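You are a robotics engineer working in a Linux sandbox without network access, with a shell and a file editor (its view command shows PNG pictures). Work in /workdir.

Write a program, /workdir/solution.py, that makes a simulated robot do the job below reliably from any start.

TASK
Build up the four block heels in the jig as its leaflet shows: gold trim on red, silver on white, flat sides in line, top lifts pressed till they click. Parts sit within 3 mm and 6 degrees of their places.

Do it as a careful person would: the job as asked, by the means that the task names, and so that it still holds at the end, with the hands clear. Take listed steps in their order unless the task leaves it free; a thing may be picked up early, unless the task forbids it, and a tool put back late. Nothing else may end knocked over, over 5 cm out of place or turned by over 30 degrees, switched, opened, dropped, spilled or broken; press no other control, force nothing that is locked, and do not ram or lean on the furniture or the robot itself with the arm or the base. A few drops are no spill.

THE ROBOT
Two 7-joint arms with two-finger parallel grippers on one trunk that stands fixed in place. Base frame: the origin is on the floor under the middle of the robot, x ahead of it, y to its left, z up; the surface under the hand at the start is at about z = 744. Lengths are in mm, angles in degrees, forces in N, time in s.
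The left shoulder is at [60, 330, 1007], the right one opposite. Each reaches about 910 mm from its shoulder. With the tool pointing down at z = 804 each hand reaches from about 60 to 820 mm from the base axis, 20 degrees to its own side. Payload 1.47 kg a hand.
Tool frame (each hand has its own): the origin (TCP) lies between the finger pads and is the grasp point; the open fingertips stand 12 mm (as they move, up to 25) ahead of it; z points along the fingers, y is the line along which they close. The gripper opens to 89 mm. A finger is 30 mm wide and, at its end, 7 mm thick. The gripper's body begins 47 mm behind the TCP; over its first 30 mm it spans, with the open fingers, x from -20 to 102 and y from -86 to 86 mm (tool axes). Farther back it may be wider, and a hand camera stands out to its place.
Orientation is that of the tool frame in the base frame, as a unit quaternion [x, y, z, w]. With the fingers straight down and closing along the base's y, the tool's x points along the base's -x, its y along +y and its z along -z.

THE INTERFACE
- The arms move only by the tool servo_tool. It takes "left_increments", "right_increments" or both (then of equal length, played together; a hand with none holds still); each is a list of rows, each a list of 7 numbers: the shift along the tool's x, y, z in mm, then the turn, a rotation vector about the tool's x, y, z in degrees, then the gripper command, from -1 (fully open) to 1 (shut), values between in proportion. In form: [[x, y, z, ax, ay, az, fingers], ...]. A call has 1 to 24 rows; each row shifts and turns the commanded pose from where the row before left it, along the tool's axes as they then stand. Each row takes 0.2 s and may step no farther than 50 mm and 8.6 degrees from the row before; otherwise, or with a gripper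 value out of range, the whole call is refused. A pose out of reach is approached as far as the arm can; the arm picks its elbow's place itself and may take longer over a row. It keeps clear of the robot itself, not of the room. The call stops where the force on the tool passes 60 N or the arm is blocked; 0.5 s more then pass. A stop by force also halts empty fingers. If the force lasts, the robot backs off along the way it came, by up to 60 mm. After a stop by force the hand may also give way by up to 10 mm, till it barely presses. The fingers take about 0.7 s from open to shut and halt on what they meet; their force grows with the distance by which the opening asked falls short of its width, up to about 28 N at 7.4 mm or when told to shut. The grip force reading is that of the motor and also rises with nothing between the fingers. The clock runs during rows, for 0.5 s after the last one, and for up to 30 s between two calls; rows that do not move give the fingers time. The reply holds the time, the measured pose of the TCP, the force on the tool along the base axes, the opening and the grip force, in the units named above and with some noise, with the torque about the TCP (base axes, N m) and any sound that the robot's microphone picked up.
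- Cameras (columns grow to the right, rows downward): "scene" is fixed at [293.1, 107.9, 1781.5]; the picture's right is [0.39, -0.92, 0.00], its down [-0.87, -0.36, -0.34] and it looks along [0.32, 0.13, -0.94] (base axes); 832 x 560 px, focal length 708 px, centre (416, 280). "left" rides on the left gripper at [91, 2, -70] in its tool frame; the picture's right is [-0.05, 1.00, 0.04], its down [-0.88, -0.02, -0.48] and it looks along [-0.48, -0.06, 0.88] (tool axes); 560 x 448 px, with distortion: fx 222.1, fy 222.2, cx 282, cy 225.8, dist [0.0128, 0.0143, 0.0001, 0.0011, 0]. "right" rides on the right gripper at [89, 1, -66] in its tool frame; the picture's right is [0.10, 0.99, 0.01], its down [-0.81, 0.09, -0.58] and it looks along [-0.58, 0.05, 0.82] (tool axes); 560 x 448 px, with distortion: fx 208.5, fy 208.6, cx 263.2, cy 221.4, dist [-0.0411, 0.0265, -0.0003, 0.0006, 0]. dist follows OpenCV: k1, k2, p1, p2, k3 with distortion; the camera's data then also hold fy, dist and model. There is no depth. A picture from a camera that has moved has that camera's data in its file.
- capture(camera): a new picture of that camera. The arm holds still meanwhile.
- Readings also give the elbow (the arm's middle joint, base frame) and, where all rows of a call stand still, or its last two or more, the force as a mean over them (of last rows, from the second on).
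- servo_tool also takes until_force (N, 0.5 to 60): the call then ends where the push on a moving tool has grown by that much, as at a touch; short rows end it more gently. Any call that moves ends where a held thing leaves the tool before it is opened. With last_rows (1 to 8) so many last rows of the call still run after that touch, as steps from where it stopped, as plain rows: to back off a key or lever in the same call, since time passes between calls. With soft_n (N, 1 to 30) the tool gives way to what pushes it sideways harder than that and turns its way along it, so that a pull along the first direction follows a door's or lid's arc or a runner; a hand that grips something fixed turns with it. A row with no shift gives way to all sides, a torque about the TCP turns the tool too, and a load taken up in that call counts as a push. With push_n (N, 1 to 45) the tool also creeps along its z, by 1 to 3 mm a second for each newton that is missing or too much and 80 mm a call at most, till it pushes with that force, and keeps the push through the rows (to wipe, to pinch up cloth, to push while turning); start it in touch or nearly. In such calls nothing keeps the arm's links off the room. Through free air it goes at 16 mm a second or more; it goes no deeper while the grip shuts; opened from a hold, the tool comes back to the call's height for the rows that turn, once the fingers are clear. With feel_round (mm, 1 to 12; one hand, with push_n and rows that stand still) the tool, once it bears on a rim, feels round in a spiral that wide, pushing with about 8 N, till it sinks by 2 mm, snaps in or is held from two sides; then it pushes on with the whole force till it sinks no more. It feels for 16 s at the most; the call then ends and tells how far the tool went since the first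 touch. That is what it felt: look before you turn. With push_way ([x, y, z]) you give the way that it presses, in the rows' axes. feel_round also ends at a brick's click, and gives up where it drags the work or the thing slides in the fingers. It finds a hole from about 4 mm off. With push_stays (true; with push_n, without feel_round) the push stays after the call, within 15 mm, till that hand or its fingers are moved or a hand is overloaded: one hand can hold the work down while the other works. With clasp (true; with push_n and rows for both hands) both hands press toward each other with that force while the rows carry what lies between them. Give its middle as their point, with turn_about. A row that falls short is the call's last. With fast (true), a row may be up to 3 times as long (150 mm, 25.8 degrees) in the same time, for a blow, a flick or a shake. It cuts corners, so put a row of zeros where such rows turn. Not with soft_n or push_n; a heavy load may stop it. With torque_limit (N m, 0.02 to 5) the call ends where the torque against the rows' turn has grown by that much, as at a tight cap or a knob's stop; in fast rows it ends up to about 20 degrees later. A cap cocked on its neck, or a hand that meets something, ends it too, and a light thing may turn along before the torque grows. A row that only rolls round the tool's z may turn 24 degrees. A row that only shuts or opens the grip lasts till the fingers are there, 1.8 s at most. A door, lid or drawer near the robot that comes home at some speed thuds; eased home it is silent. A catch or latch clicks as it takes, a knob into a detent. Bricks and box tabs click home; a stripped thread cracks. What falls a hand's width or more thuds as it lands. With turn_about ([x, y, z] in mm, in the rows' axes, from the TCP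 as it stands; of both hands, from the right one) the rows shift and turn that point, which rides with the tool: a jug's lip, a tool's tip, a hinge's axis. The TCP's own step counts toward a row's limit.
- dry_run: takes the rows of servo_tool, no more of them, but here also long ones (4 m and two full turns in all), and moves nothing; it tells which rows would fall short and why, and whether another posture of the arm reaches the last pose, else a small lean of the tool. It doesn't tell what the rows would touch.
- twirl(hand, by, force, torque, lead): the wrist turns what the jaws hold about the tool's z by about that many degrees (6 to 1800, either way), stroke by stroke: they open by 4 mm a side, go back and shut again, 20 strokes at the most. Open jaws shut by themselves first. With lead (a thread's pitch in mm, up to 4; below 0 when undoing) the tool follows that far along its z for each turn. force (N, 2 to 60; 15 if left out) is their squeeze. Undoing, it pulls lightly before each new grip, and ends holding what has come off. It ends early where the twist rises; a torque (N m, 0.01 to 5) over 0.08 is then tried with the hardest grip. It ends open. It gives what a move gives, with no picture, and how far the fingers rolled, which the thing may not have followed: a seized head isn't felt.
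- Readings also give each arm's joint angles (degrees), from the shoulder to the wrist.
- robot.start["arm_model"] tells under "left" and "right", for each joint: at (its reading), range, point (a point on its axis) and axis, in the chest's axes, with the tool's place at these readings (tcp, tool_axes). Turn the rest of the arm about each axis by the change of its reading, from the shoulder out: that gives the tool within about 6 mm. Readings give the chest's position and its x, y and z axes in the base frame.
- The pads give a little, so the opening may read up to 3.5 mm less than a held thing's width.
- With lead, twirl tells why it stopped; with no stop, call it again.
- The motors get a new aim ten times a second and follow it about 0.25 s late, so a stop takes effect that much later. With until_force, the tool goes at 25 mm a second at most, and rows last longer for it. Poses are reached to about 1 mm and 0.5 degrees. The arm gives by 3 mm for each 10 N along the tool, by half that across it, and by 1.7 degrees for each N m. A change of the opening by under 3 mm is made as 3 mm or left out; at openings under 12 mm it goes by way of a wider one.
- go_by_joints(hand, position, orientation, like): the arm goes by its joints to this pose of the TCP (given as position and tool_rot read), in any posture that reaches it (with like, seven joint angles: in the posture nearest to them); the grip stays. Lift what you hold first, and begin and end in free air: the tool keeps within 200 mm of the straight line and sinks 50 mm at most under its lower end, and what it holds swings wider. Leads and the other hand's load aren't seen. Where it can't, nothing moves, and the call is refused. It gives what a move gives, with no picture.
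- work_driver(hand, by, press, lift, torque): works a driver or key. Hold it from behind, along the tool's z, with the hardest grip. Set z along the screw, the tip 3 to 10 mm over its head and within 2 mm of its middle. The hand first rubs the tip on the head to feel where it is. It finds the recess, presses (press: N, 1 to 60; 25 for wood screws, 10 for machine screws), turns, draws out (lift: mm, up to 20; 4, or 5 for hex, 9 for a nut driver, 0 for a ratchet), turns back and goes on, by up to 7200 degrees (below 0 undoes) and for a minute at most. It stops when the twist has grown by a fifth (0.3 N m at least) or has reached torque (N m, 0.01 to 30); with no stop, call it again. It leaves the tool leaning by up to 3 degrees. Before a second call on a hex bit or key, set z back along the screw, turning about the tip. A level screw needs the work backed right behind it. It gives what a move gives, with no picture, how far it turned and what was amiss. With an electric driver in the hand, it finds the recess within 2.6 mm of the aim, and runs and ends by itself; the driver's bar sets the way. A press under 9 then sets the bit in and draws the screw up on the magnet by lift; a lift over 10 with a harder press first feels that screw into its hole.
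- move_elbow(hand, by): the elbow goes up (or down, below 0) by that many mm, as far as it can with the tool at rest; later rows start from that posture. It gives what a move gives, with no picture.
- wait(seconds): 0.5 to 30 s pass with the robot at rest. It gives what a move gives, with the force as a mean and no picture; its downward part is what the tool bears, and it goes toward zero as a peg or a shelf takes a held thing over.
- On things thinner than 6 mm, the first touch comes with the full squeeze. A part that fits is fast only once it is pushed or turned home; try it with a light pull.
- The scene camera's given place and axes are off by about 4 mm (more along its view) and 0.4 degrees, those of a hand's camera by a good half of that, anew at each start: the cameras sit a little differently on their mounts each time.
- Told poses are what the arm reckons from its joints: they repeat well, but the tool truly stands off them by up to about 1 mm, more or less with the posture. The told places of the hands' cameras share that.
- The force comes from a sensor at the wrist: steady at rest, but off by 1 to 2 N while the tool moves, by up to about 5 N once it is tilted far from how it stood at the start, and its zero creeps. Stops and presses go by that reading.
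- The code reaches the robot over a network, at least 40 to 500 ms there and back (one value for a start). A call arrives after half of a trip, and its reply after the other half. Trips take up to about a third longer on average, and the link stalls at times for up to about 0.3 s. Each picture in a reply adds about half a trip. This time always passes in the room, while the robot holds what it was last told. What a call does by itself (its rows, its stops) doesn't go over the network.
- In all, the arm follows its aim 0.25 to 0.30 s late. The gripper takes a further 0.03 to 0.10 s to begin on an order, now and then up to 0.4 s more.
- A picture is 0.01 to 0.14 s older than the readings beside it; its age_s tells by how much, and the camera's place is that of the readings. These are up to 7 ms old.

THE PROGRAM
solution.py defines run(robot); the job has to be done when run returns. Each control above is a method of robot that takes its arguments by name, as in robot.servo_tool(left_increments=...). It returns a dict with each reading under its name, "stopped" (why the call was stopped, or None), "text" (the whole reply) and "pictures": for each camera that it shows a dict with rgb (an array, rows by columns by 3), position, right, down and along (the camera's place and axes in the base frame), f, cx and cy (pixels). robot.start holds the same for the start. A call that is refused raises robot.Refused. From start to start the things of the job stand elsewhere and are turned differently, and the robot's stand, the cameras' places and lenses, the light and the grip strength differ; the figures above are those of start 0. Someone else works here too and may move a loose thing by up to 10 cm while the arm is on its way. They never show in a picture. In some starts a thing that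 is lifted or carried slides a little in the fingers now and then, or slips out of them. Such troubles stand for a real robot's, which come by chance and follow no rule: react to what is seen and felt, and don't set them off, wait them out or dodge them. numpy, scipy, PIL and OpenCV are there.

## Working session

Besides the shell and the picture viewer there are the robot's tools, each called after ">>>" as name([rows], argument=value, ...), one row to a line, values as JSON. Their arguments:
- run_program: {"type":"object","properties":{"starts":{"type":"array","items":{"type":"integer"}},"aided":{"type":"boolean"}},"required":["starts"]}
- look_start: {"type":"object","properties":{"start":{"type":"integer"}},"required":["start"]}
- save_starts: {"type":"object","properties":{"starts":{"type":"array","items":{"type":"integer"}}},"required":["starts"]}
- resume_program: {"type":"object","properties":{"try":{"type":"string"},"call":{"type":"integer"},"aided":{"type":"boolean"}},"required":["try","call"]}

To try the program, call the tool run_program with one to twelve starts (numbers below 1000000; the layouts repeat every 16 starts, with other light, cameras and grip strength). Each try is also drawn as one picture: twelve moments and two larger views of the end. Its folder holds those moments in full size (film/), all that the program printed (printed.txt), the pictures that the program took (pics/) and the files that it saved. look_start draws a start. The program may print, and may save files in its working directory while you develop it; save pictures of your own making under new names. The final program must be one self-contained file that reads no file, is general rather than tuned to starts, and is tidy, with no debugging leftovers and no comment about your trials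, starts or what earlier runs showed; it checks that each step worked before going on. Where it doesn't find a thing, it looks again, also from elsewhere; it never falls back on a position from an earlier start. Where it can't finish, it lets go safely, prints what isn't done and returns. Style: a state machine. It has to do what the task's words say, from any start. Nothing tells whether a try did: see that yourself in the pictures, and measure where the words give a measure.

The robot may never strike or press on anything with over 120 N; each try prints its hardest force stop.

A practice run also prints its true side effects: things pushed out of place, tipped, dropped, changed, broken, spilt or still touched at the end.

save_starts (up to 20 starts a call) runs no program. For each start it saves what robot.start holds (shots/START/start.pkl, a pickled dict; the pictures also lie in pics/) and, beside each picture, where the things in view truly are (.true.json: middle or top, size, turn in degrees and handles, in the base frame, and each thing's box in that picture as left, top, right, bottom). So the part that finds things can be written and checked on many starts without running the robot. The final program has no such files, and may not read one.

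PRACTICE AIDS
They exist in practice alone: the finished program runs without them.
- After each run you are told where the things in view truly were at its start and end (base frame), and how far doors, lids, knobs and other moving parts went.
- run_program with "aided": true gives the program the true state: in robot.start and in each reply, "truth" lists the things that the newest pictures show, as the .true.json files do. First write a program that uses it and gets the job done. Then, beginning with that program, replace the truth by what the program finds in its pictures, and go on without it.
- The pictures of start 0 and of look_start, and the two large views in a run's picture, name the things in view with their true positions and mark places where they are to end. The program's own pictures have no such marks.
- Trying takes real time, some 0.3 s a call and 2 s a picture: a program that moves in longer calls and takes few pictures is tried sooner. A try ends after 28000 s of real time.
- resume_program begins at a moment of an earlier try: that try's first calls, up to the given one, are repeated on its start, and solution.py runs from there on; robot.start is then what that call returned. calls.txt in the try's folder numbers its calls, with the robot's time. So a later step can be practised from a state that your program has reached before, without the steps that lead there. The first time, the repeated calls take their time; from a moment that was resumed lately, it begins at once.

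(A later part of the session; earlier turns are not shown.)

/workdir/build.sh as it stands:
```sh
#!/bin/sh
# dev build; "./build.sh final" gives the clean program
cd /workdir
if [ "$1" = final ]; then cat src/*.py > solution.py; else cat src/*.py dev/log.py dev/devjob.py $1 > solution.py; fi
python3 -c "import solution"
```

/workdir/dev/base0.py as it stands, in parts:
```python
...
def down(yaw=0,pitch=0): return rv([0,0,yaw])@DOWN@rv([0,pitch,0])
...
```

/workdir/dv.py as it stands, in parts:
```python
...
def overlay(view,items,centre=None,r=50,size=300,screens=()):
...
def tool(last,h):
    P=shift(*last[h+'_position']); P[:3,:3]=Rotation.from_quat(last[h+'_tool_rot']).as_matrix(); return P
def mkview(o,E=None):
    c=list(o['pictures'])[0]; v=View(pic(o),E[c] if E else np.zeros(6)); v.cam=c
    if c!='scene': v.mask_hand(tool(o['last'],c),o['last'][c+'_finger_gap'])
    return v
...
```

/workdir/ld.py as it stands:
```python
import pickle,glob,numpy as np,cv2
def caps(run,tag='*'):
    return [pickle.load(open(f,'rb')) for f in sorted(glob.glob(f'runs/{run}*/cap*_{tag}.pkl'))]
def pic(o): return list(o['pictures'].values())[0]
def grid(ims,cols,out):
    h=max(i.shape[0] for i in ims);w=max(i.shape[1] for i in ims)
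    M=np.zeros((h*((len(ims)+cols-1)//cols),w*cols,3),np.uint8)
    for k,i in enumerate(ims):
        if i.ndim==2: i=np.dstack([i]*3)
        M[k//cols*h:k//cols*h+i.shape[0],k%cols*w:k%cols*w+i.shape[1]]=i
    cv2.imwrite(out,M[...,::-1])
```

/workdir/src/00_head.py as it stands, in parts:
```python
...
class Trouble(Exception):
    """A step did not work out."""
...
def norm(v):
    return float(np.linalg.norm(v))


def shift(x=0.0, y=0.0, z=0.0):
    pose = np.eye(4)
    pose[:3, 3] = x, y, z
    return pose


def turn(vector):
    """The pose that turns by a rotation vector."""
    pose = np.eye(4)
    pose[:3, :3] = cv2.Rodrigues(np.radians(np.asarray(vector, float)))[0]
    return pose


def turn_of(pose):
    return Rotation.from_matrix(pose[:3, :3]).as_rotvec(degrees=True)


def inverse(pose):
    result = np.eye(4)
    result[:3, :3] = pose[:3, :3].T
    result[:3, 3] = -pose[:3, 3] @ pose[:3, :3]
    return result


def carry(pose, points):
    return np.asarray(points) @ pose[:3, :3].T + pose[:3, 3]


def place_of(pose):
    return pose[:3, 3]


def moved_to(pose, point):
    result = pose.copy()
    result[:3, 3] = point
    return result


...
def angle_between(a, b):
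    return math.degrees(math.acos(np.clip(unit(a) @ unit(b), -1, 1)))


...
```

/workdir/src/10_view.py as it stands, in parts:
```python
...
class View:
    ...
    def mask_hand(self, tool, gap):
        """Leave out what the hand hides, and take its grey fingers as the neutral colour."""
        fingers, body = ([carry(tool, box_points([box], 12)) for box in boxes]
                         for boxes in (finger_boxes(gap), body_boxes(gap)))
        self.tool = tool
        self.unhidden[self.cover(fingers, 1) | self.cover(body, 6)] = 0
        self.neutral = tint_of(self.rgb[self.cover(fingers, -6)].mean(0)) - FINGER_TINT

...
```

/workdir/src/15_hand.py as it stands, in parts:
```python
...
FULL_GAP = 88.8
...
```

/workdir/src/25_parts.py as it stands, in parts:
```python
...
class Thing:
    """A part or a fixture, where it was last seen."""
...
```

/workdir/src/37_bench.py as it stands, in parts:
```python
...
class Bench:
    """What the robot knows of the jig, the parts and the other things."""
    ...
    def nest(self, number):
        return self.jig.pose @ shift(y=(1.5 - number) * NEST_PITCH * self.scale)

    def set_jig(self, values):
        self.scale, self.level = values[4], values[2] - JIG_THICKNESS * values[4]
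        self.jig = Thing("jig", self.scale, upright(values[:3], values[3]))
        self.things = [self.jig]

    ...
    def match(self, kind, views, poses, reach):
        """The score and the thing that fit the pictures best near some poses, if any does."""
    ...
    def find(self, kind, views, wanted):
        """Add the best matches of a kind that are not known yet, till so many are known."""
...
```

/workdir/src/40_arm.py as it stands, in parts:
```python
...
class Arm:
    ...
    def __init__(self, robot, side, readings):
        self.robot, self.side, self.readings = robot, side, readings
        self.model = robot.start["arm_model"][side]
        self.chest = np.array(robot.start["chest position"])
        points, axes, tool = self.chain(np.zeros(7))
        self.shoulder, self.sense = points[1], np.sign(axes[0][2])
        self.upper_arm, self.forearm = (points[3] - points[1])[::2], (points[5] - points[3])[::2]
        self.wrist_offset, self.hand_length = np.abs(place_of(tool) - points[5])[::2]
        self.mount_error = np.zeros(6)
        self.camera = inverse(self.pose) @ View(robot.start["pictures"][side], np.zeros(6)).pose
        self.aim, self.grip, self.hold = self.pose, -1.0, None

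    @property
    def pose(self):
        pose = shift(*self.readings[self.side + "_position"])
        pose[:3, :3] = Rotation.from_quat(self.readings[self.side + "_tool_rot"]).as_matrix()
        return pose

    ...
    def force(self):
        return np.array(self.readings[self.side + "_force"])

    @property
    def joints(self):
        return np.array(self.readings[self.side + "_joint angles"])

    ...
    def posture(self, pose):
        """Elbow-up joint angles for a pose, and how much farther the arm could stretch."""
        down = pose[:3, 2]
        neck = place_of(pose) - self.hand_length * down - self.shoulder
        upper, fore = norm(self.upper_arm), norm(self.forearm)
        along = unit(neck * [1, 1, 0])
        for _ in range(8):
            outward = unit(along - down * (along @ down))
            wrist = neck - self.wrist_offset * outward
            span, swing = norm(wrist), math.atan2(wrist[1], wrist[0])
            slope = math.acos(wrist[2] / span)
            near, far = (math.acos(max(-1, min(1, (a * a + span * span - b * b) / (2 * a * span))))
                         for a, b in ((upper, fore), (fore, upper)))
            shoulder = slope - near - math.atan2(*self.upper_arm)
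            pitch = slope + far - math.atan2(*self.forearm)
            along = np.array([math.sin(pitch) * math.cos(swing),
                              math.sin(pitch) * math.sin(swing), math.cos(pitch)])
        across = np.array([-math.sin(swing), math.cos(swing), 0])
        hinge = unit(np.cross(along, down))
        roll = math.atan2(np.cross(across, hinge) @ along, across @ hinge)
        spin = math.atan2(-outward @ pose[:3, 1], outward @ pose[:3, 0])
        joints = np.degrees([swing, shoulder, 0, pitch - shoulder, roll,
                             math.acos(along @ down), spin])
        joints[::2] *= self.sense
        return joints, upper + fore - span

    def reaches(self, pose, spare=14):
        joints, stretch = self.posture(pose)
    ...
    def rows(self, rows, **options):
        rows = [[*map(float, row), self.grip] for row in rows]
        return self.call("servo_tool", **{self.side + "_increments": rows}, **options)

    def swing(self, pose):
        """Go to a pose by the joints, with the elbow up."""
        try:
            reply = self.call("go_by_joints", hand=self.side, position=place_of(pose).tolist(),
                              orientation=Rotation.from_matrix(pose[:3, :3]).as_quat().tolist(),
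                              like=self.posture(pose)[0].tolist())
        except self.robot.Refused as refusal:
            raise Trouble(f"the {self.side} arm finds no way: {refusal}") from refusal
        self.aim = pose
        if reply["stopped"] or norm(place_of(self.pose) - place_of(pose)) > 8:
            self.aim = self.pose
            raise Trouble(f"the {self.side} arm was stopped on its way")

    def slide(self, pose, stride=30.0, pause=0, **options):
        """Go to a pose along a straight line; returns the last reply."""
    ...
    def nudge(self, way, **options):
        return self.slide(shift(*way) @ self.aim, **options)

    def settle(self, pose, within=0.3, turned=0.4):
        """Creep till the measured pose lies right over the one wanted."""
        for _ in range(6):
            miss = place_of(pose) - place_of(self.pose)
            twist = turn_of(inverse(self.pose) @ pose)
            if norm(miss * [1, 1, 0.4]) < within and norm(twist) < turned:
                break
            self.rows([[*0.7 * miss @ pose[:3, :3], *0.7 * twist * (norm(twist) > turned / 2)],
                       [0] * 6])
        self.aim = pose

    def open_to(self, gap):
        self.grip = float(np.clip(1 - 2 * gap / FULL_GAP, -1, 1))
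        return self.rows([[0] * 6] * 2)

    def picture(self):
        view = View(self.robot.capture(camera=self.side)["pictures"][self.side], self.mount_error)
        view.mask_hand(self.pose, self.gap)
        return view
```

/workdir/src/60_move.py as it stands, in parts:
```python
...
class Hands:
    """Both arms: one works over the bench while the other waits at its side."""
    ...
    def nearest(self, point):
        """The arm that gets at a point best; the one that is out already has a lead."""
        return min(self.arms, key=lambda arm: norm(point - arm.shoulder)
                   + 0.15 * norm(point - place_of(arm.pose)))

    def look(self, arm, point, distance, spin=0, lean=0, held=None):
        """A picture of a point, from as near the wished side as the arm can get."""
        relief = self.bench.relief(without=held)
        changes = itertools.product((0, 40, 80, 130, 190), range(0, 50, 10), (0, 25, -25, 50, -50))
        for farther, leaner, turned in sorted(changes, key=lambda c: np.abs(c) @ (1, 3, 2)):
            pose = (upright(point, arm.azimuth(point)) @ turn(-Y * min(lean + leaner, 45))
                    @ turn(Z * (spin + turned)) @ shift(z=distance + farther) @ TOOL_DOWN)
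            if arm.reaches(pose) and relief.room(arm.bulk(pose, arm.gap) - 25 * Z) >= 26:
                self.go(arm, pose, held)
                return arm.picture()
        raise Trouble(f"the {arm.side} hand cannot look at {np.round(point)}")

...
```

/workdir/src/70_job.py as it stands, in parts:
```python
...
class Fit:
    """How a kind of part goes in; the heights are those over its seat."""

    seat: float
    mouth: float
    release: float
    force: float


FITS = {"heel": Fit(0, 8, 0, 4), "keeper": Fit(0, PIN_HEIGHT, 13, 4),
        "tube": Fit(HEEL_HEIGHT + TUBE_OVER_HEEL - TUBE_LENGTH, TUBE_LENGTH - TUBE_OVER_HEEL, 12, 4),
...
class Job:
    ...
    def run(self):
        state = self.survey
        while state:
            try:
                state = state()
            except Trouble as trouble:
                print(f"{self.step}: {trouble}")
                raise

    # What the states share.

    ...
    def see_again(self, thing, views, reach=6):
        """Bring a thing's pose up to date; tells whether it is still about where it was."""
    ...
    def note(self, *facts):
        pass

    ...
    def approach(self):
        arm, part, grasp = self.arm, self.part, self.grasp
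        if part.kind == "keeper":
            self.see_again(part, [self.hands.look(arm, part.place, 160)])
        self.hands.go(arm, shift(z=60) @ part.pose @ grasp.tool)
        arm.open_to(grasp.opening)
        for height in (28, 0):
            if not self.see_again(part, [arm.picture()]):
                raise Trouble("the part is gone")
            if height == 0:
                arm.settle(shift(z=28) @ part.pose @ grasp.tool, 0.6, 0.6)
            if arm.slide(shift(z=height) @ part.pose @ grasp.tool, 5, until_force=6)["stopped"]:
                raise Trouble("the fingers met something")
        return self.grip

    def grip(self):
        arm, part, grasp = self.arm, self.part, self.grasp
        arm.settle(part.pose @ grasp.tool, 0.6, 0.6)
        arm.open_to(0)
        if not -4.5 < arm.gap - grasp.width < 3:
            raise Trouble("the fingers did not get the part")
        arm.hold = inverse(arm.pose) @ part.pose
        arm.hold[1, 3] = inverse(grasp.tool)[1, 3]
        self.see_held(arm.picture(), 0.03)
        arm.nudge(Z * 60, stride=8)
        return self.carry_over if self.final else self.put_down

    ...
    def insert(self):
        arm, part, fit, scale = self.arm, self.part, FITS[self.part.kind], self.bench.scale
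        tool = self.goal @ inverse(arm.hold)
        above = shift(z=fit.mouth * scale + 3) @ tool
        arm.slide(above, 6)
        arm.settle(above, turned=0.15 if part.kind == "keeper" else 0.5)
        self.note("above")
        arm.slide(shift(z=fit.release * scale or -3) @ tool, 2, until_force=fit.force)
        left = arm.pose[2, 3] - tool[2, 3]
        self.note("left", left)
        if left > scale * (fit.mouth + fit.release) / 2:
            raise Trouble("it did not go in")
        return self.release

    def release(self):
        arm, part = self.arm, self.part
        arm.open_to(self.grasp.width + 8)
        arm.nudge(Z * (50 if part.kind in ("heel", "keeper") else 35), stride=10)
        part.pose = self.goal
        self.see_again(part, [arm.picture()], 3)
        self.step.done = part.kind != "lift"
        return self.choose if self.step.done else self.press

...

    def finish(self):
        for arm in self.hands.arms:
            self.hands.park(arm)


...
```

View /workdir/v/a.png

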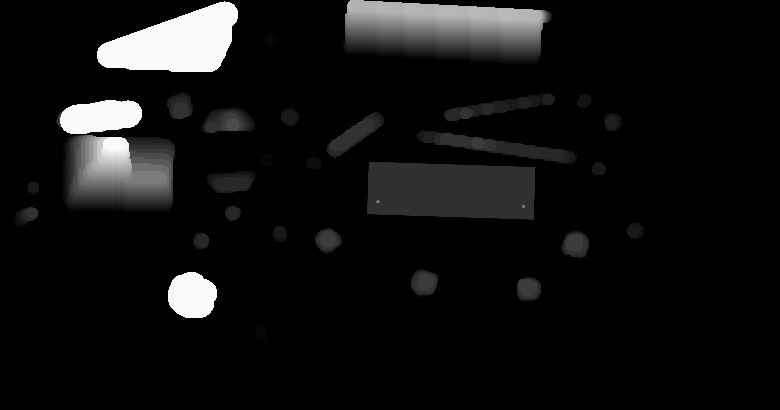

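```bash
cd /workdir && cat > t.py <<'E'
from dv import *
for run in ['012_start5','012_start3','011_start0','011_start4','007_start0','008_start0']:
    class R: start=pickle.load(open(f'runs/{run}/start.pkl','rb')) if glob.glob(f'runs/{run}/start.pkl') else pickle.load(open('shots/0/start.pkl','rb'))
    h=Hands(R,Bench())
    for o in caps(run):
        c=list(o['pictures'])[0]
        if c=='scene' or 'last' not in o: continue
        arm=h.arms[c=='right']; arm.readings.update(o['last']); w,s=arm.posture(arm.pose)
        if run.startswith('012') or abs(w-arm.joints).max()>8: print(run,c[0],place_of(arm.pose).round(),w.round(),(arm.joints-w).round())
E
python3 t.py | cut -c1-150 | awk 'NR<=45'
```

```text
012_start5 l [ 401.  176. 1034.] [ 24. -39.  -0. 148.  -0.  47.   1.] [ 0. -0.  0.  0. -0.  0.  0.]
012_start5 l [ 690.  167. 1034.] [15. 16. -0. 94. -0. 46.  0.] [-0. -0.  0.  0. -0.  0.  0.]
012_start5 l [ 690.  391. 1034.] [-6. 13. -0. 99.  0. 44.  0.] [ 0.  0. -0.  0.  0.  0. -0.]
012_start5 l [ 401.  386. 1034.] [ -9. -46.  -0. 152.  -0.  50.   1.] [ 1. -0. -0. -0. -1.  0.  0.]
012_start5 l [ 414.  604. 1034.] [-38. -23.  -0. 137.  -0.  42.   1.] [ 1. -0. -1.  0. -1.  0.  1.]
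012_start5 l [ 696.  614. 1034.] [-24.  26.  -0.  80.  -0.  50.   1.] [ 0. -0. -0.  0.  0. -0. -0.]
012_start5 r [ 395. -322. 1034.] [  2. -48.   0. 153.  -0.  52.   1.] [-1. -0.  0.  0.  1. -0. -1.]
012_start5 r [ 685. -321. 1033.] [  1.  11.   0. 101.  -0.  44.   0.] [ 0. -0. -0.  0. -0. -0.  0.]
012_start5 r [ 689. -101. 1034.] [20. 20.  0. 89. -0. 47.  0.] [-0. -0.  0. -0. -0.  0.  0.]
012_start5 r [ 404. -111. 1034.] [ 32. -31.   0. 143.   0.  44.  -0.] [-1. -0.  1.  0.  1. -0. -1.]
012_start5 r [622. -51. 876.] [ 26.  36.   0.  82.   0.  62. 100.] [ 1. -0. -1.  0.  1. -0. -1.]
012_start5 r [ 509. -108.  913.] [ 26.   7.   0. 119.   1.  16. 150.] [ 67.  45. -96.  12. -85. -72. -75.]
012_start3 l [ 400.  181. 1034.] [ 24. -40.  -0. 149.  -0.  47.   0.] [-1. -0.  0. -0.  1.  0. -0.]
012_start3 l [ 687.  172. 1034.] [14. 16. -0. 95.  0. 46.  0.] [ 3. -0. -3.  0.  1. -0. -1.]
012_start3 l [ 685.  392. 1034.] [ -6.  12.  -0. 100.  -0.  44.   0.] [ 1.  0. -1. -0.  0.  0. -0.]
012_start3 l [ 396.  388. 1034.] [-10. -47.  -0. 153.  -0.  50.   1.] [ 0.  0. -0. -0. -0.  0.  0.]
012_start3 l [ 408.  604. 1034.] [-38. -24.  -0. 138.   0.  42.  -0.] [ 2.  0. -1. -0. -1.  0.  1.]
012_start3 l [ 691.  615. 1034.] [-24.  25.  -0.  81.  -1.  50.   1.] [ 0.  0. -0. -0.  0. -0. -0.]
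012_start3 r [ 394. -325. 1034.] [  1. -49.   0. 154.   1.  51.  -1.] [-0. -0.  0. -0. -0.  0.  0.]
012_start3 r [ 683. -324. 1033.] [  0.  11.   0. 101.   1.  44.  -1.] [-0.  0.  0. -0. -0.  0.  0.]
012_start3 r [ 688. -105. 1034.] [20. 20.  0. 89.  1. 47. -1.] [-0. -0.  0. -0. -0.  0.  0.]
012_start3 r [ 404. -113. 1034.] [ 32. -32.   0. 144.   1.  44.  -1.] [-1. -0.  1. -0.  1.  0. -1.]
012_start3 r [609.   7. 883.] [ 32.  39.   0.  75.  -0.  66. 100.] [ 1. -0. -1.  0.  1. -0. -0.]
012_start3 r [522. -46. 889.] [ 32.  16.   0. 111.   0.  15. 156.] [ 58.  51. -93.  11. -75. -80. -75.]
012_start3 r [609.   8. 884.] [32. 39.  0. 76.  0. 66. -0.] [ 1. -0. -1.  0.  1. -0. -0.]
012_start3 r [609.   7. 884.] [  32.   39.    0.   76.    0.   66. -100.] [-1. -0.  1.  0. -1. -0.  1.]
012_start3 l [599. 154. 883.] [  18.   23.   -0.  101.   -0.   56. -100.] [-1.  0.  1.  0. -1.  0.  0.]
012_start3 l [479. 194. 921.] [  9.  -6.  -0. 135.  23.  14. 160.] [ 116.  -56.  -73.    8.   58.  -83. -232.]
012_start3 l [599. 156. 884.] [ 18.  23.  -0. 101.   0.  56.  -0.] [-0.  0.  0. -0.  0.  0. -0.]
012_start3 l [599. 156. 884.] [ 18.  23.  -0. 101.  -0.  56. 100.] [ 3.  0. -3. -0.  1. -0. -1.]
012_start3 l [597. 425. 856.] [-10.  21.  -0. 108.  -0.  50.  97.] [-0. -0.  0. -0.  0.  0. -0.]
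012_start3 l [597. 424. 823.] [-10.  24.  -0. 110.  -0.  46.  97.] [-0. -0.  0.  0.  0. -0. -0.]
012_start3 l [597. 424. 796.] [-10.  27.  -0. 110.  -0.  42.  97.] [ 0.  0. -0. -0.  0.  0. -0.]
012_start3 l [596. 192. 847.] [ 14.  23.  -0. 107.   1.  50. -73.] [-3. -0.  3.  0. -1. -0.  1.]
007_start0 l [541. 338. 850.] [ -7.  13.  -0. 122.   8.  16. 146.] [   5.  -10.   -2.   28.  -23.  -19. -132.]
007_start0 l [539. 175. 851.] [  9.  14.  -0. 123.  17.  14. 116.] [   9.   -8.   -1.   23.  -25.  -16. -108.]
007_start0 l [673. 373. 834.] [ -9.  25.  -0. 119.  22.   6.  30.] [  4.  -1.   0.   2. -24.  -2. -28.]
007_start0 l [712. 249. 819.] [  4.  44.  -0.  78.   4.  23. 153.] [   4.  -11.   -1.   36.   -4.  -25. -152.]
007_start0 l [578. 521. 803.] [-20.  30.  -0. 103.  -0.  16. 179.] [   1.   -9.   -1.   32.    0.  -23. -178.]
007_start0 l [457. 244. 811.] [  12.    6.   -0.  138.   -8.    6. -180.] [-17.  -5.  20.  27.  17. -22. 174.]
007_start0 l [504. 264. 816.] [  8.  10.  -0. 132.  -0.  37. -92.] [-16.   0.  16.   0.  -5.   0.   3.]
007_start0 r [368.  78. 814.] [ 52.  22.   0. 114.  -2.  14. 176.] [   4.   -8.   -6.   30.  -12.  -22. -163.]
007_start0 r [ 520.   -9. 1060.] [  25.    3.    0.  146.  157.   81. -167.] [-9.  0.  9. -0. -0. -0. -0.]
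007_start0 r [ 520.   -9. 1060.] [  25.    3.    0.  146.  157.   81. -167.] [-9.  0.  9. -0. -0. -0. -0.]
007_start0 r [ 520.   -9. 1060.] [  25.    3.    0.  146.  157.   81. -167.] [-9.  0.  9. -0. -0. -0. -0.]
```

```bash
cd /workdir && python3 - <<'E'
import re
def sub(f,a,b,n=1):
    s=open(f).read(); assert s.count(a)>=1,(f,a); open(f,'w').write(s.replace(a,b) if n==0 else s.replace(a,b,n))
f='src/40_arm.py'
sub(f,"""        joints[::2] *= self.sense
        return joints, upper + fore - span
""","""        joints[::2] *= self.sense
        steady = angle_between(outward, np.cross(down, hinge)) < 2
        return joints, upper + fore - span if steady else -1.0
""")
sub(f,"""        self.aim, self.grip, self.hold = self.pose, -1.0, None
""","""        self.aim, self.grip, self.hold, self.tare = self.pose, -1.0, None, np.zeros(3)
""")
sub(f,"""        return np.array(self.readings[self.side + "_force"])
""","""        return self.readings[self.side + "_force"] - self.tare
""")
sub(f,"""            raise Trouble(f"the {self.side} arm was stopped on its way")
""","""            raise Trouble(f"the {self.side} arm was stopped on its way")
        self.tare = self.tare + self.force
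""")
s=open(f).read(); i=s.index('    def settle'); j=s.index('    def open_to')
s=s[:i]+'''    def close_in(self, pose, heights):
        """Come down to a pose by stages, making up for what the readings show it to miss."""
        for height in heights:
            if self.slide(shift(z=height) @ pose, 4, until_force=6)["stopped"]:
                raise Trouble(f"the {self.side} hand met something")
            miss = place_of(self.pose - self.aim) * (1, 1, 0)
            self.aim = shift(*miss / 2) @ self.aim @ turn(turn_of(inverse(self.aim) @ self.pose) / 2)

    def feel_round(self, width, force):
        """Feel round on a rim for the way down."""
        self.rows([[0] * 6] * 2, push_n=force, feel_round=width,
                  push_way=(-Z @ self.aim[:3, :3]).tolist())
        self.ease()

    def ease(self):
        """Give way till the tool hardly bears on anything."""
        for _ in range(12):
            self.aim = self.pose
            if norm(self.force) < 1.8:
                break
            self.nudge(self.force * (0.15, 0.15, 0.35), stride=4, pause=1)

'''+s[j:]
s=s.replace("view.mask_hand(self.pose, self.gap)","view.mask_hand(view.told @ inverse(self.camera), self.gap)")
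open(f,'w').write(s)
sub('src/60_move.py',"range(0, 50, 10), (0, 25","range(-lean, 45 - lean, 5), (0, 25")
sub('src/60_move.py',"min(lean + leaner, 45)","(lean + leaner)")
f='src/70_job.py'
sub(f,"(0, 38)","(0, 30)")
s=open(f).read()
i=s.index('        for height in (28, 0):'); j=s.index('        arm.open_to(0)\n        if not -4.5')
s=s[:i]+'''        for heights in ([28], [14, 5, 0]):
            if not self.see_again(part, [arm.picture()]):
                raise Trouble("the part is gone")
            arm.close_in(part.pose @ grasp.tool, heights)
        return self.grip

    def grip(self):
        arm, part, grasp = self.arm, self.part, self.grasp
'''+s[j:]
i=s.index('        above = shift(z=fit.mouth'); j=s.index('    def release')
s=s[:i]+'''        entry = shift(*-fit.aside * self.goal[:3, 0]) @ tool
        arm.close_in(entry, fit.mouth * scale + np.array([9, 6, 3]))
        self.note("above")
        arm.slide(shift(z=fit.release * scale or -3) @ entry, 1.5, until_force=fit.force)
        self.note("left", arm.pose[2, 3] - tool[2, 3])
        if arm.pose[2, 3] - tool[2, 3] > fit.release * scale + 2.5:
            arm.feel_round(3, 6)
            arm.nudge(Z * (tool[2, 3] + (fit.release * scale or -3) - arm.aim[2, 3]), stride=1.5,
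                      until_force=fit.force)
            self.note("felt", place_of(arm.pose - tool))
        if arm.pose[2, 3] - tool[2, 3] > fit.release * scale + 2.5:
            raise Trouble("it did not go in")
        if fit.aside:
            arm.slide(moved_to(tool, (*tool[:2, 3], arm.pose[2, 3] + 0.3)), 0.7, until_force=3)
        return self.release

'''+s[j:]
s=s.replace('''    force: float

''','''    force: float
    aside: float = 0.0

''').replace('Fit(0, 8, 0, 4)','Fit(0, 8, 0, 4, aside=1.5)')
s=s.replace('''                print(f"{self.step}: {trouble}")
                raise
''','''                print(f"{self.step}: {trouble}")
                self.step.troubles += 1
                state = self.recover if self.step.troubles < 4 else None
''')
s=s.replace('''    def finish(self):''','''    def recover(self):
        arm = self.arm
        arm.ease()
        if arm.grip == 1 and arm.gap > 3:
            arm.nudge(Z * 45, stride=5)
            return self.carry_over if self.final else self.put_down
        arm.nudge(Z * 45, stride=5)
        return self.search

    def search(self):
        bench, lost = self.bench, self.part
        arm = self.hands.nearest(lost.place)
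        arm.open_to(FULL_GAP)
        views = [self.hands.look(arm, lost.place, 170, spin) for spin in (-90, 0, 90)]
        if lost in bench.things:
            bench.things.remove(lost)
        self.step.part = None
        bench.find(lost.kind, views, 1 if lost.kind == "keeper" else 4)
        return self.choose

    def finish(self):''')
open(f,'w').write(s)
E
./build.sh
```

```text
(no output)
```

>>> run_program(starts=[3,5], aided=true)

```text
start 3: the program ran to its end; ended at 759 s after 422 calls; force stops 0; side effects: hf lift0 is still touched; picture: runs/016_start3/film.png
truly, at the start (base frame, mm): keeper bar middle [702.0, 8.0, 750.0], turned -76.0 degrees; red block heel middle [550.0, -211.0, 767.0], turned -24.0 degrees; steel heel tube middle [677.0, 330.0, 767.0], turned 57.0 degrees; gold trim plate middle [689.0, 405.0, 748.0], turned -68.0 degrees; red block heel middle [597.0, 424.0, 767.0], turned 107.0 degrees; steel heel tube middle [683.0, 297.0, 767.0], turned -44.0 degrees; gold trim plate middle [436.0, 420.0, 748.0], turned -145.0 degrees; white block heel middle [513.0, 288.0, 767.0], turned 127.0 degrees; steel heel tube middle [689.0, 265.0, 767.0], turned 118.0 degrees; silver trim plate middle [438.0, -131.0, 748.0], turned -82.0 degrees; white block heel middle [591.0, -328.0, 767.0], turned -13.0 degrees; steel heel tube middle [695.0, 232.0, 767.0], turned 3.0 degrees; silver trim plate middle [645.0, -159.0, 748.0], turned 54.0 degrees; top lift middle [452.0, -4.0, 752.0], turned 67.0 degrees; top lift middle [680.0, -311.0, 752.0], turned 136.0 degrees; top lift middle [509.0, 178.0, 752.0], turned 117.0 degrees
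truly, at the end (base frame, mm): keeper bar middle [567.0, 79.0, 763.0], turned -86.0 degrees; red block heel middle [600.0, 119.0, 779.0], turned -82.0 degrees; gold trim plate middle [599.0, 119.0, 807.0], turned -85.0 degrees; red block heel middle [595.0, 193.0, 779.0], turned -87.0 degrees; steel heel tube middle [600.0, 119.0, 792.0], turned 91.0 degrees; gold trim plate middle [596.0, 193.0, 807.0], turned -89.0 degrees; white block heel middle [606.0, 44.0, 779.0], turned -86.0 degrees; steel heel tube middle [606.0, 44.0, 792.0], turned 160.0 degrees; silver trim plate middle [607.0, 45.0, 807.0], turned -86.0 degrees; white block heel middle [610.0, -30.0, 779.0], turned -88.0 degrees; steel heel tube middle [611.0, -30.0, 792.0], turned -32.0 degrees; silver trim plate middle [612.0, -30.0, 807.0], turned -87.0 degrees; top lift middle [609.0, 122.0, 821.0], turned -87.0 degrees; top lift middle [680.0, -311.0, 752.0], turned 136.0 degrees; top lift middle [596.0, 193.0, 809.0], turned -83.0 degrees; top lift middle [641.0, -256.0, 752.0], turned -28.0 degrees
lift 2: it did not go in
lift 2: it did not go in
lift 2: it did not go in
lift 2: it did not go in

start 5: the program ran to its end; ended at 730 s after 463 calls; force stops 0; side effects: none; picture: runs/016_start5/film.png
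truly, at the start (base frame, mm): keeper bar middle [707.0, -72.0, 743.0], turned -98.0 degrees; red block heel middle [514.0, -232.0, 759.0], turned -106.0 degrees; steel heel tube middle [704.0, 249.0, 759.0], turned 160.0 degrees; gold trim plate middle [756.0, -306.0, 741.0], turned -172.0 degrees; red block heel middle [434.0, 73.0, 759.0], turned 72.0 degrees; steel heel tube middle [722.0, 224.0, 759.0], turned -146.0 degrees; gold trim plate middle [768.0, 342.0, 741.0], turned -42.0 degrees; white block heel middle [521.0, 266.0, 759.0], turned -57.0 degrees; steel heel tube middle [739.0, 199.0, 759.0], turned 168.0 degrees; silver trim plate middle [535.0, 360.0, 741.0], turned -121.0 degrees; white block heel middle [423.0, -139.0, 759.0], turned -172.0 degrees; steel heel tube middle [757.0, 174.0, 759.0], turned -108.0 degrees; silver trim plate middle [539.0, -348.0, 741.0], turned 64.0 degrees; top lift middle [667.0, 293.0, 745.0], turned 107.0 degrees; top lift middle [496.0, -56.0, 745.0], turned 27.0 degrees; top lift middle [659.0, -279.0, 745.0], turned 150.0 degrees
truly, at the end (base frame, mm): keeper bar middle [593.0, 19.0, 755.0], turned -92.0 degrees; red block heel middle [625.0, 53.0, 770.0], turned -92.0 degrees; gold trim plate middle [626.0, 53.0, 796.0], turned -92.0 degrees; red block heel middle [627.0, 121.0, 770.0], turned -91.0 degrees; steel heel tube middle [625.0, 53.0, 782.0], turned -143.0 degrees; gold trim plate middle [627.0, 121.0, 796.0], turned -91.0 degrees; white block heel middle [624.0, -17.0, 770.0], turned -90.0 degrees; steel heel tube middle [624.0, -17.0, 782.0], turned 152.0 degrees; silver trim plate middle [624.0, -17.0, 796.0], turned -91.0 degrees; white block heel middle [622.0, -86.0, 770.0], turned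 -93.0 degrees; silver trim plate middle [622.0, -87.0, 796.0], turned -91.0 degrees; top lift middle [628.0, 121.0, 798.0], turned -93.0 degrees; top lift middle [626.0, 53.0, 798.0], turned -93.0 degrees; top lift middle [622.0, -86.0, 798.0], turned -92.0 degrees; top lift middle [624.0, -17.0, 798.0], turned -93.0 degrees
heel 1: the part is gone
```

```bash
cd /workdir; cat > lg.sh <<'E'
#!/bin/sh
# lg.sh run 'step regex' : the log of a step
awk -v p="STATE $2" '/^# STATE/{on=($0~p)} on' runs/$1*/log.txt | grep -v ' capture ' | sed -e "s/{'until_force': \([0-9]*\)}/u\1/" -e 's/stopped in row \([0-9]*\) ([a-z]* hand)/stop\1/' -e 's/  */ /g' -e 's/servo //' | cut -c1-${3:-190}
E
chmod +x lg.sh; grep -E '^# (PLAN|left|felt|TROUBLE|jig|found)' runs/016_start5/log.txt | sed -e 's/  */ /g' | cut -c1-110 | awk '/PLAN/{printf "\n"} {printf "%s ", $0}' | cut -c1-200; echo; ./lg.sh 016_start5 'lift 1'
```

```text
# jig [625.45 18.18 748.8 ] -1.98 level 737.02 scale 0.99 [-3.85 3.11 2.39 -0. -0.08 -0.06] [-0.88 -0.15 2.58  # found 20 
# PLAN heel 1 left [433.23 73.22 737.18] lean 0 0 yaw -90 final # TROUBLE heel 1 approach the part is gone 
# PLAN heel 1 left [497.11 114.04 737.05] lean 0 0 yaw -90 final # left -0.17370627174034325 
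# PLAN heel 2 right [ 513.06 -231.76 737.31] lean 0 0 yaw 0 final # left 0.028624025314570645 
# PLAN heel 3 left [521.58 266.01 737.17] lean 0 0 yaw 0 final # left 0.1390679412593272 
# PLAN heel 4 right [ 421.8 -139.17 737.11] lean 0 0 yaw 90 final # left 0.1438212445006002 
# PLAN keeper right [706.88 -72.73 736.91] lean 0 0 yaw 90 final # left 15.982399217150714 # felt [ 0.19 -0.53 13.48] 
# PLAN tube 1 left [703.84 249.49 741.79] lean 0 0 yaw -80 final # left 11.630712925420312 
# PLAN tube 2 left [721.6 224.34 741.8 ] lean 0 0 yaw -60 final # left 12.619144079203124 
# PLAN tube 3 left [739.37 199.18 741.8 ] lean 0 0 yaw -60 final # left 11.588144980512766 
# PLAN tube 4 left [757.13 174.03 741.8 ] lean 8 8 yaw -40 final # left 11.956736814049805 
# PLAN trim 1 left [767.51 342.19 736.95] lean 0 0 yaw 0 final # left -0.759749442482871 
# PLAN trim 2 right [ 755.63 -306.22 736.79] lean 0 0 yaw 90 final # left -1.2241595879930856 
# PLAN trim 3 left [534.97 360.2 737.32] lean 0 0 yaw 0 final # left -0.5944307152240071 
# PLAN trim 4 right [ 538.09 -348.29 737.14] lean 16 16 yaw -90 final # left -0.946335354730536 
# PLAN lift 1 left [667.23 293.92 746.53] lean 19 16 yaw 0 final # left 10.499829968872405 # felt [ 2.24 -1.22 1.5 ] 
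# PLAN lift 2 right [495.07 -56.15 746.6 ] lean 38 0 yaw 0 final # left 0.7462454187476624 
# PLAN lift 3 right [ 798.72 -241.99 746.11] lean 36 0 yaw 0 final # left 0.4139288319663592 
# PLAN lift 4 right [ 658.85 -279.17 746.42] lean 36 0 yaw 0 final # left 1.051842113372004 
# PLAN lift 4 right [622.14 -86.12 800.23] lean 0 0 yaw 0 final 

# STATE lift 1 approach call 339
340 532.8 go_by r p [149.9, -679.6, 1081.6] F [-0.4, -0.2, -0.4] gap 40.7 0.1 
341 537.0 go_by l p [683.3, 298.1, 828.6] F [-0.3, -0.4, 0.2] gap 40.7 0.0 
342 538.0 l [0. 0. 0.] p [683.2, 298.5, 828.7] F [-0.4, -0.3, 0.3] gap 40.7 0.1 
# seen lift share 0.84 moved [ 0.09 -0.08 0. ] turned [-0.7 0.2 -1.7] true-est [ 0.5 -0.6 -0. ] yaw 0.1 tilt 36/35.4
344 540.7 l [-10.73 -0.54 30.26] u6 p [683.2, 298.0, 795.7] F [-0.3, -0.3, 0.2] gap 40.7 0.0 
# seen lift share 0.81 moved [ 0.3 -0.24 0. ] turned [-0.5 -0. -0. ] true-est [ 0.2 -0.3 -0. ] yaw 0.5 tilt 36/35.5
346 542.4 l [-5.1 0.24 13.07] u6 p [683.8, 298.6, 781.8] F [0.1, -0.5, 0.7] gap 40.7 0.0 
347 543.7 l [-2.96 0.14 8.5 ] u6 p [683.8, 298.5, 773.5] F [0.1, -0.3, 0.7] gap 40.7 0.0 
348 544.8 l [-1.64 0.15 4.72] u6 p [683.7, 299.2, 768.3] F [0.0, -0.3, 0.3] gap 40.7 0.1 
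# STATE lift 1 grip call 348
349 546.0 l [0. 0. 0.] p [683.7, 299.2, 768.4] F [0.0, -0.2, 0.7] gap 31.6 23.5 
# held lift share 0.79 moved [-1.4 0.41 -0.49] turned [-0.1 -4.5 0.3] true-est [-1.2 -0.3 -0.2] yaw 0.8 tilt 36/30.9
351 549.3 l [ 20. -0.34 -56.57] p [683.6, 299.5, 828.6] F [-0.1, 0.1, 0.0] gap 31.6 22.8 
# STATE lift 1 carry_over call 351
352 554.6 go_by l p [628.0, 122.7, 867.7] F [0.0, -0.1, -0.1] gap 31.6 22.7 
# held lift share 0.91 moved [ 1.32 0.05 -0.26] turned [-0.1 7.5 -0.5] true-est [-0.7 -0.6 -0.4] yaw -0.2 tilt 5/7.4
# seen heel share 0.90 moved [-1.45 0.31 0. ] turned [-0. 0. 7.] true-est [ 0.6 -0.6 -0.6] yaw -7.6 tilt 0/0.0
# STATE lift 1 insert call 353
354 556.8 l [ 5.99 -0.33 20. ] u6 p [629.0, 124.3, 846.9] F [0.0, -0.6, 0.4] gap 32.3 23.4 
355 557.6 l [0.85 0.64 2.88] u6 p [627.9, 122.1, 843.0] F [-0.2, -0.1, 0.1] gap 32.3 23.0 
356 558.6 l [ 1.32 -0.46 2.72] u6 p [628.7, 123.1, 840.1] F [-0.1, -0.3, 0.2] gap 32.3 22.2 
# miss [ 0.02 0.04 -0.4 ]
357 560.4 l [ 5.33 0.03 15.4 ] u5 p [628.7, 122.9, 837.7] F [-0.2, -0.2, 1.1] gap 32.3 23.1 stop6: touch
# left 10.499829968872405
358 578.5 l [0. 0. 0.] {'push_n': 6, 'feel_round': 3, 'push_way': [0.3290196666366746, -0.0013423481612784606, 0.944322115100406]} p [630.6, 122.1, 828.6] F [-0.4, -0.1, 0.8] gap 32.3 22.2 t
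359 580.0 l [ 1.41 -0. 4.17] u5 p [630.9, 121.8, 828.7] F [-0.4, -0.1, 0.7] gap 32.3 22.9 stop3: touch
# felt [ 2.24 -1.22 1.5 ]
# STATE lift 1 release call 359
360 581.2 l [0. 0. 0.] p [630.9, 121.8, 828.6] F [-0.2, -0.1, 0.1] gap 40.5 0.1 
361 582.7 l [-11.2 0.02 -33.16] p [630.6, 121.8, 863.3] F [-0.5, -0.5, 0.0] gap 40.5 0.0 
# seen lift share 0.84 moved [-1.49 -1.38 0. ] turned [-0. 0. -0.8] true-est [ 0.1 -0.2 0.5] yaw -0.2 tilt 0/0.0
# STATE lift 1 press call 362
363 584.5 go_by l p [626.5, 121.7, 857.6] F [-0.1, -0.3, 0.3] gap 40.5 0.1 
364 586.0 l [0. 0. 0.] p [626.8, 121.5, 858.1] F [-0.1, -0.2, 0.3] gap 0.0 16.7 
365 588.6 l [ 0. 0. 30.] u3 p [627.4, 120.7, 833.4] F [-0.2, -0.2, 1.1] gap 0.0 16.9 stop10: touch
366 589.7 l [-0.82 -0.01 2.5 ] p [626.9, 121.3, 833.1] F [0.4, -0.5, 4.3] gap 0.0 16.9 
367 590.8 l [-0.74 0. 2.5 ] p [626.9, 121.4, 833.1] F [-0.4, -0.4, 6.9] gap 0.0 16.9 
368 591.9 l [-0.83 0.02 2.5 ] p [627.0, 121.1, 833.0] F [0.0, -0.2, 9.3] gap 0.0 16.5 
369 593.0 l [-0.79 -0.02 2.5 ] p [627.2, 121.0, 831.9] F [-0.4, -0.6, 12.3] gap 0.0 16.9 heard: snap
370 594.2 l [ 3.17 -0. -10. ] p [626.8, 121.3, 832.8] F [-0.2, -0.6, 0.4] gap 0.0 16.2 
371 595.3 l [ 0. 0. -35.] p [626.9, 121.3, 867.9] F [-0.5, -0.1, -0.3] gap 0.0 17.0 
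# STATE lift 1 choose call 371
# PLAN lift 2 right [495.07 -56.15 746.6 ] lean 38 0 yaw 0 final
```

View /workdir/runs/016_start5/film.png

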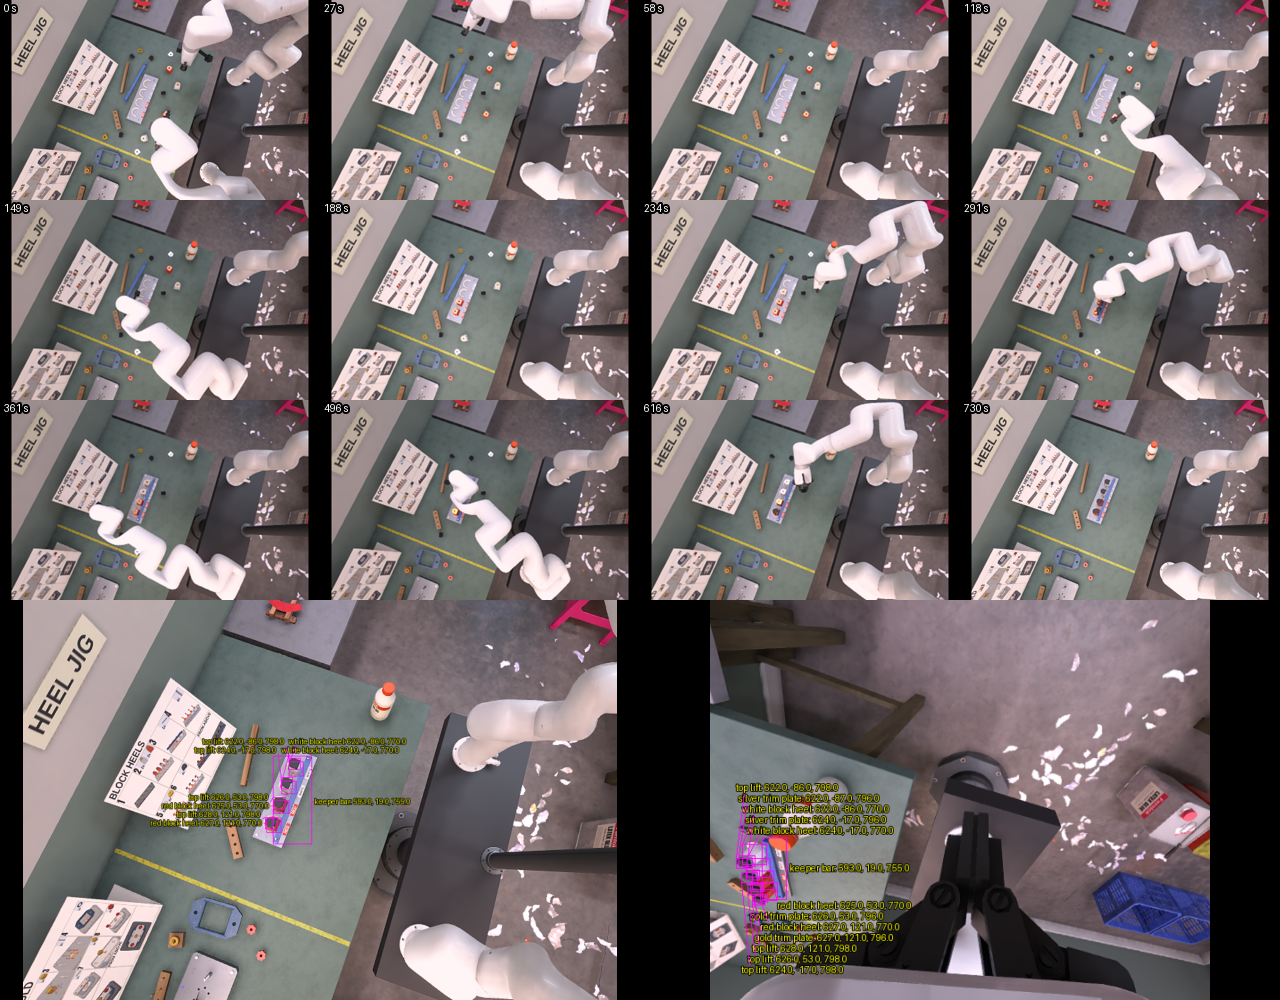

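```bash
cd /workdir && cat > sm.py <<'E'
import sys,glob,re
for d in sorted(glob.glob(f'runs/{sys.argv[1]}*')):
    print('==',d); line=''
    for l in open(d+'/log.txt'):
        l=re.sub(r'(\d\.\d)\d+',r'\1',re.sub(' +',' ',l.strip()))
        if l.startswith('# PLAN'):
            if line and (len(sys.argv)>2 or re.search('felt|TROUBLE|RELAY|!',line)): print(line[:330])
            line=re.sub(r'\[.*?\] lean','ln',l[7:],1).replace(' final','')
        elif re.match('# (left|felt|TROUBLE|!)',l): line+=' |'+l[1:]
        elif 'heard' in l: line+=' |'+('' if 'snap' in l else ' !')+l.split('heard:')[1]
        elif 'stopped' in l and 'touch' not in l and 'sank' not in l: line+=' | ! '+l.split('stopped')[1][:90]
    print(line[:330])
E
python3 sm.py 016_start3 all; ./lg.sh 016_start3 'lift 2' 250 | head -42
```

```text
== runs/016_start3
heel 1 left ln 0 0 yaw -90 | left -0.3
heel 2 right ln 0 0 yaw 0 | left 0.6
heel 3 left ln 0 0 yaw -90 | left -0.2
heel 4 right ln 0 0 yaw 0 | left 0.5
keeper left ln 0 0 yaw -90 | left 14.5
tube 1 left ln 0 0 yaw -80 | left 12.6
tube 2 left ln 0 0 yaw -80 | left 12.5
tube 3 left ln 0 0 yaw -80 | left 12.8
tube 4 left ln 0 0 yaw -20 | left 13.4
trim 1 left ln 0 0 yaw 0 | left -0.9
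trim 2 left ln 0 0 yaw 0 | left 5.9 | felt [-0.6 -0.9 -1.2]
trim 3 right ln 0 0 yaw 0 | left -1.0
trim 4 right ln 0 0 yaw 0 | left -0.5
lift 1 left ln 2 36 yaw 90 | left 1.0 | snap
lift 2 left ln 37 0 yaw 0 | left 10.9 | felt [-0.0 2.1 10.6] | TROUBLE lift 2 insert it did not go in | left 11.6 | felt [-3.8 -0.6 10.6] | TROUBLE lift 2 insert it did not go in | left 11.6 | felt [ 2.5 7. 11.4] | TROUBLE lift 2 insert it did not go in | left 11.4 | felt [-0.2 1.3 11.4] | TROUBLE lift 2 insert it did not go in
# STATE lift 2 approach call 365
366 614.8 go_by l p [465.7, -11.5, 834.0] F [1.1, -0.4, -0.2] gap 0.0 20.3 
367 616.4 l [0. 0. 0.] p [465.8, -11.4, 834.1] F [1.3, -0.6, 0.0] gap 49.0 0.1 
# seen lift share 0.95 moved [0.58 0.17 0. ] turned [0.5 1.7 1.6] true-est [0.5 0.2 0.4] yaw -1.5 tilt 36/38.3
369 619.5 l [-20.56 0.21 25.18] u6 p [467.0, -11.4, 801.6] F [1.5, -0.5, -0.2] gap 49.0 0.0 
# seen lift share 0.87 moved [-0.06 -0.19 0.01] turned [ 0.3 0.2 -0.6] true-est [0.5 0.4 0.4] yaw -1.1 tilt 36/38.6
371 621.5 l [-8.99 -0.55 10.84] u6 p [467.8, -10.9, 787.3] F [1.0, -0.4, 0.2] gap 49.0 0.0 
372 622.9 l [-5.58 -0.65 7.05] u6 p [467.8, -12.0, 778.5] F [1.3, -0.5, 0.1] gap 49.0 0.2 
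373 624.1 l [-2.93 -0.06 4.06] u6 p [468.1, -11.7, 774.1] F [1.3, -0.4, 0.2] gap 49.0 0.0 
# STATE lift 2 grip call 373
374 625.5 l [0. 0. 0.] p [467.8, -11.8, 774.2] F [1.2, -0.3, 0.3] gap 33.4 27.9 
# held lift share 0.58 moved [-0.23 0.09 -0.18] turned [ 0.7 1. -0.8] true-est [0.7 0.4 1.1] yaw -1.1 tilt 37/39.7
376 628.3 l [ 37.36 1.35 -46.93] p [467.6, -11.5, 834.4] F [1.3, -0.2, 0.1] gap 33.4 27.5 
# STATE lift 2 carry_over call 376
377 629.6 go_by l p [467.7, -11.4, 845.2] F [1.3, -0.2, -0.1] gap 33.4 28.4 
378 634.3 go_by l p [602.4, 118.1, 878.3] F [0.8, -0.3, 0.4] gap 33.4 27.7 
# held lift share 0.72 moved [ 0.14 -0.13 -0. ] turned [ 0. -0.8 0.1] true-est [ 0.2 -0.3 0.4] yaw -1.3 tilt 3/1.0
# seen heel share 0.83 moved [3.12 0.73 0. ] turned [-0. 0. 0.2] true-est [-4. -0.5 0. ] yaw -0.1 tilt 0/0.0
# STATE lift 2 insert call 379
380 636.7 l [ 2.95 -0.61 20.22] u6 p [604.8, 118.6, 857.2] F [1.1, -0.2, 0.4] gap 35.0 27.7 
381 637.7 l [ 0.3 -0.05 3. ] u6 p [605.6, 118.3, 854.9] F [1.0, -0.4, 0.2] gap 35.3 27.9 
382 638.7 l [-0.1 -0.22 3. ] u6 p [605.7, 119.3, 851.3] F [0.8, -0.4, 0.1] gap 35.3 28.2 
# miss [ 0.18 0.31 -0.57]
383 640.8 l [-0.08 0.12 17.12] u5 p [606.2, 118.9, 848.7] F [0.9, -0.4, 0.6] gap 35.3 27.7 stop6: touch
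# left 10.95013802238634
384 658.1 l [0. 0. 0.] {'push_n': 6, 'feel_round': 3, 'push_way': [0.005877732913702759, -0.011389627428785723, 0.9999178609480018]} p [605.4, 118.8, 848.8] F [2.1, -3.2, 5.5] gap 35.3 27.9 the left tool went since the first touch: [-0.8, 0.0, -0.1]
385 659.4 l [ 0.18 0.47 -1.78] p [604.9, 119.3, 848.8] F [1.4, -2.1, 3.1] gap 35.3 28.7 
386 660.5 l [ 0.07 0.29 -0.94] p [604.8, 119.4, 848.8] F [1.6, -2.1, 3.4] gap 35.3 28.1 
387 661.8 l [ 0.1 0.29 -1.05] p [604.9, 119.6, 848.9] F [1.1, -1.8, 2.5] gap 35.3 27.5 
388 663.0 l [ 0.03 0.24 -0.73] p [605.3, 120.5, 849.4] F [1.3, -1.3, 1.3] gap 35.3 28.1 
389 664.6 l [ 0.12 -0.17 14.65] u5 p [605.3, 120.8, 848.4] F [1.2, -0.3, 0.0] gap 35.3 27.5 stop4: touch
# felt [-0.04 2.12 10.65]
# TROUBLE lift 2 insert it did not go in
# STATE lift 2 recover call 389
390 667.2 l [ -0.46 0.44 -45. ] p [604.2, 120.9, 893.5] F [1.3, -0.2, -0.2] gap 35.3 28.0 
# STATE lift 2 carry_over call 390
391 668.3 go_by l p [605.3, 118.4, 878.8] F [1.3, -0.1, 0.0] gap 35.3 27.9 
# held lift share 0.72 moved [-0.1 0.26 0. ] turned [ 0. -0.7 0.6] true-est [0. 0.4 0.2] yaw -0.9 tilt 3/0.8
# seen heel share 0.82 moved [ 1.67 1.17 -0. ] turned [ 0. -0. -1.1] true-est [-6.7 -0.6 0. ] yaw 3.0 tilt 0/0.0
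# STATE lift 2 insert call 392
393 670.8 l [ 1.57 -1.53 20.26] u6 p [607.0, 119.9, 857.8] F [1.0, -0.5, -0.2] gap 35.3 27.9 
394 671.8 l [-0.11 -0.14 3. ] u6 p [606.8, 120.1, 854.8] F [0.8, -0.2, 0.1] gap 35.3 27.7 /workdir/sm.py:8: DeprecationWarning: 'count' is passed as positional argument
  line=re.sub(r'\[.*?\] lean','ln',l[7:],1).replace(' final','')
```

```bash
cd /workdir && sed -i "s/'ln',l\[7:\],1)/'ln',l[7:],count=1)/" sm.py && cat >> dv.py <<'E'
def loadstate(run,before=10**9):
    f=[f for f in sorted(glob.glob(f'runs/{run}*/state*.pkl')) if int(f[-8:-4])<=before][-1]
    d=pickle.load(open(f,'rb')); b=Bench(); b.set_jig(d['jig']); b.labels=d['labels']
    b.top=cv2.imdecode(d['top'],0); b.clutter=cv2.imdecode(d['clutter'],0)
    b.things+=[Thing(k,b.scale,p,c) for k,p,c in d['things']]
    return b,dict(zip(('left','right'),d['E'])),d
def capfiles(run,tag): return sorted(glob.glob(f'runs/{run}*/cap*_{tag}.pkl'))
def load(f): return pickle.load(open(f,'rb'))
def callno(f): return int(f.split('/cap')[1][:4])
E
cat > t.py <<'E'
from dv import *
import re
ims=[]
for kind in ('tube','trim','lift'):
  for run in ('016_start5','016_start3'):
    b,E,_=loadstate(run,60)
    for f in capfiles(run,kind+'?-carry_over')[:4]:
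        v=mkview(load(f),E); n=int(re.search(kind+r'(\d)',f)[1])-1
        p=carry(b.nest(n),Z*b.scale*(44 if kind=='tube' else 51))
        ims.append(overlay(v,[],p+Z*8,45,190))
grid(ims,8,'v/a.png')
E
python3 t.py
```

```text
(no output)
```

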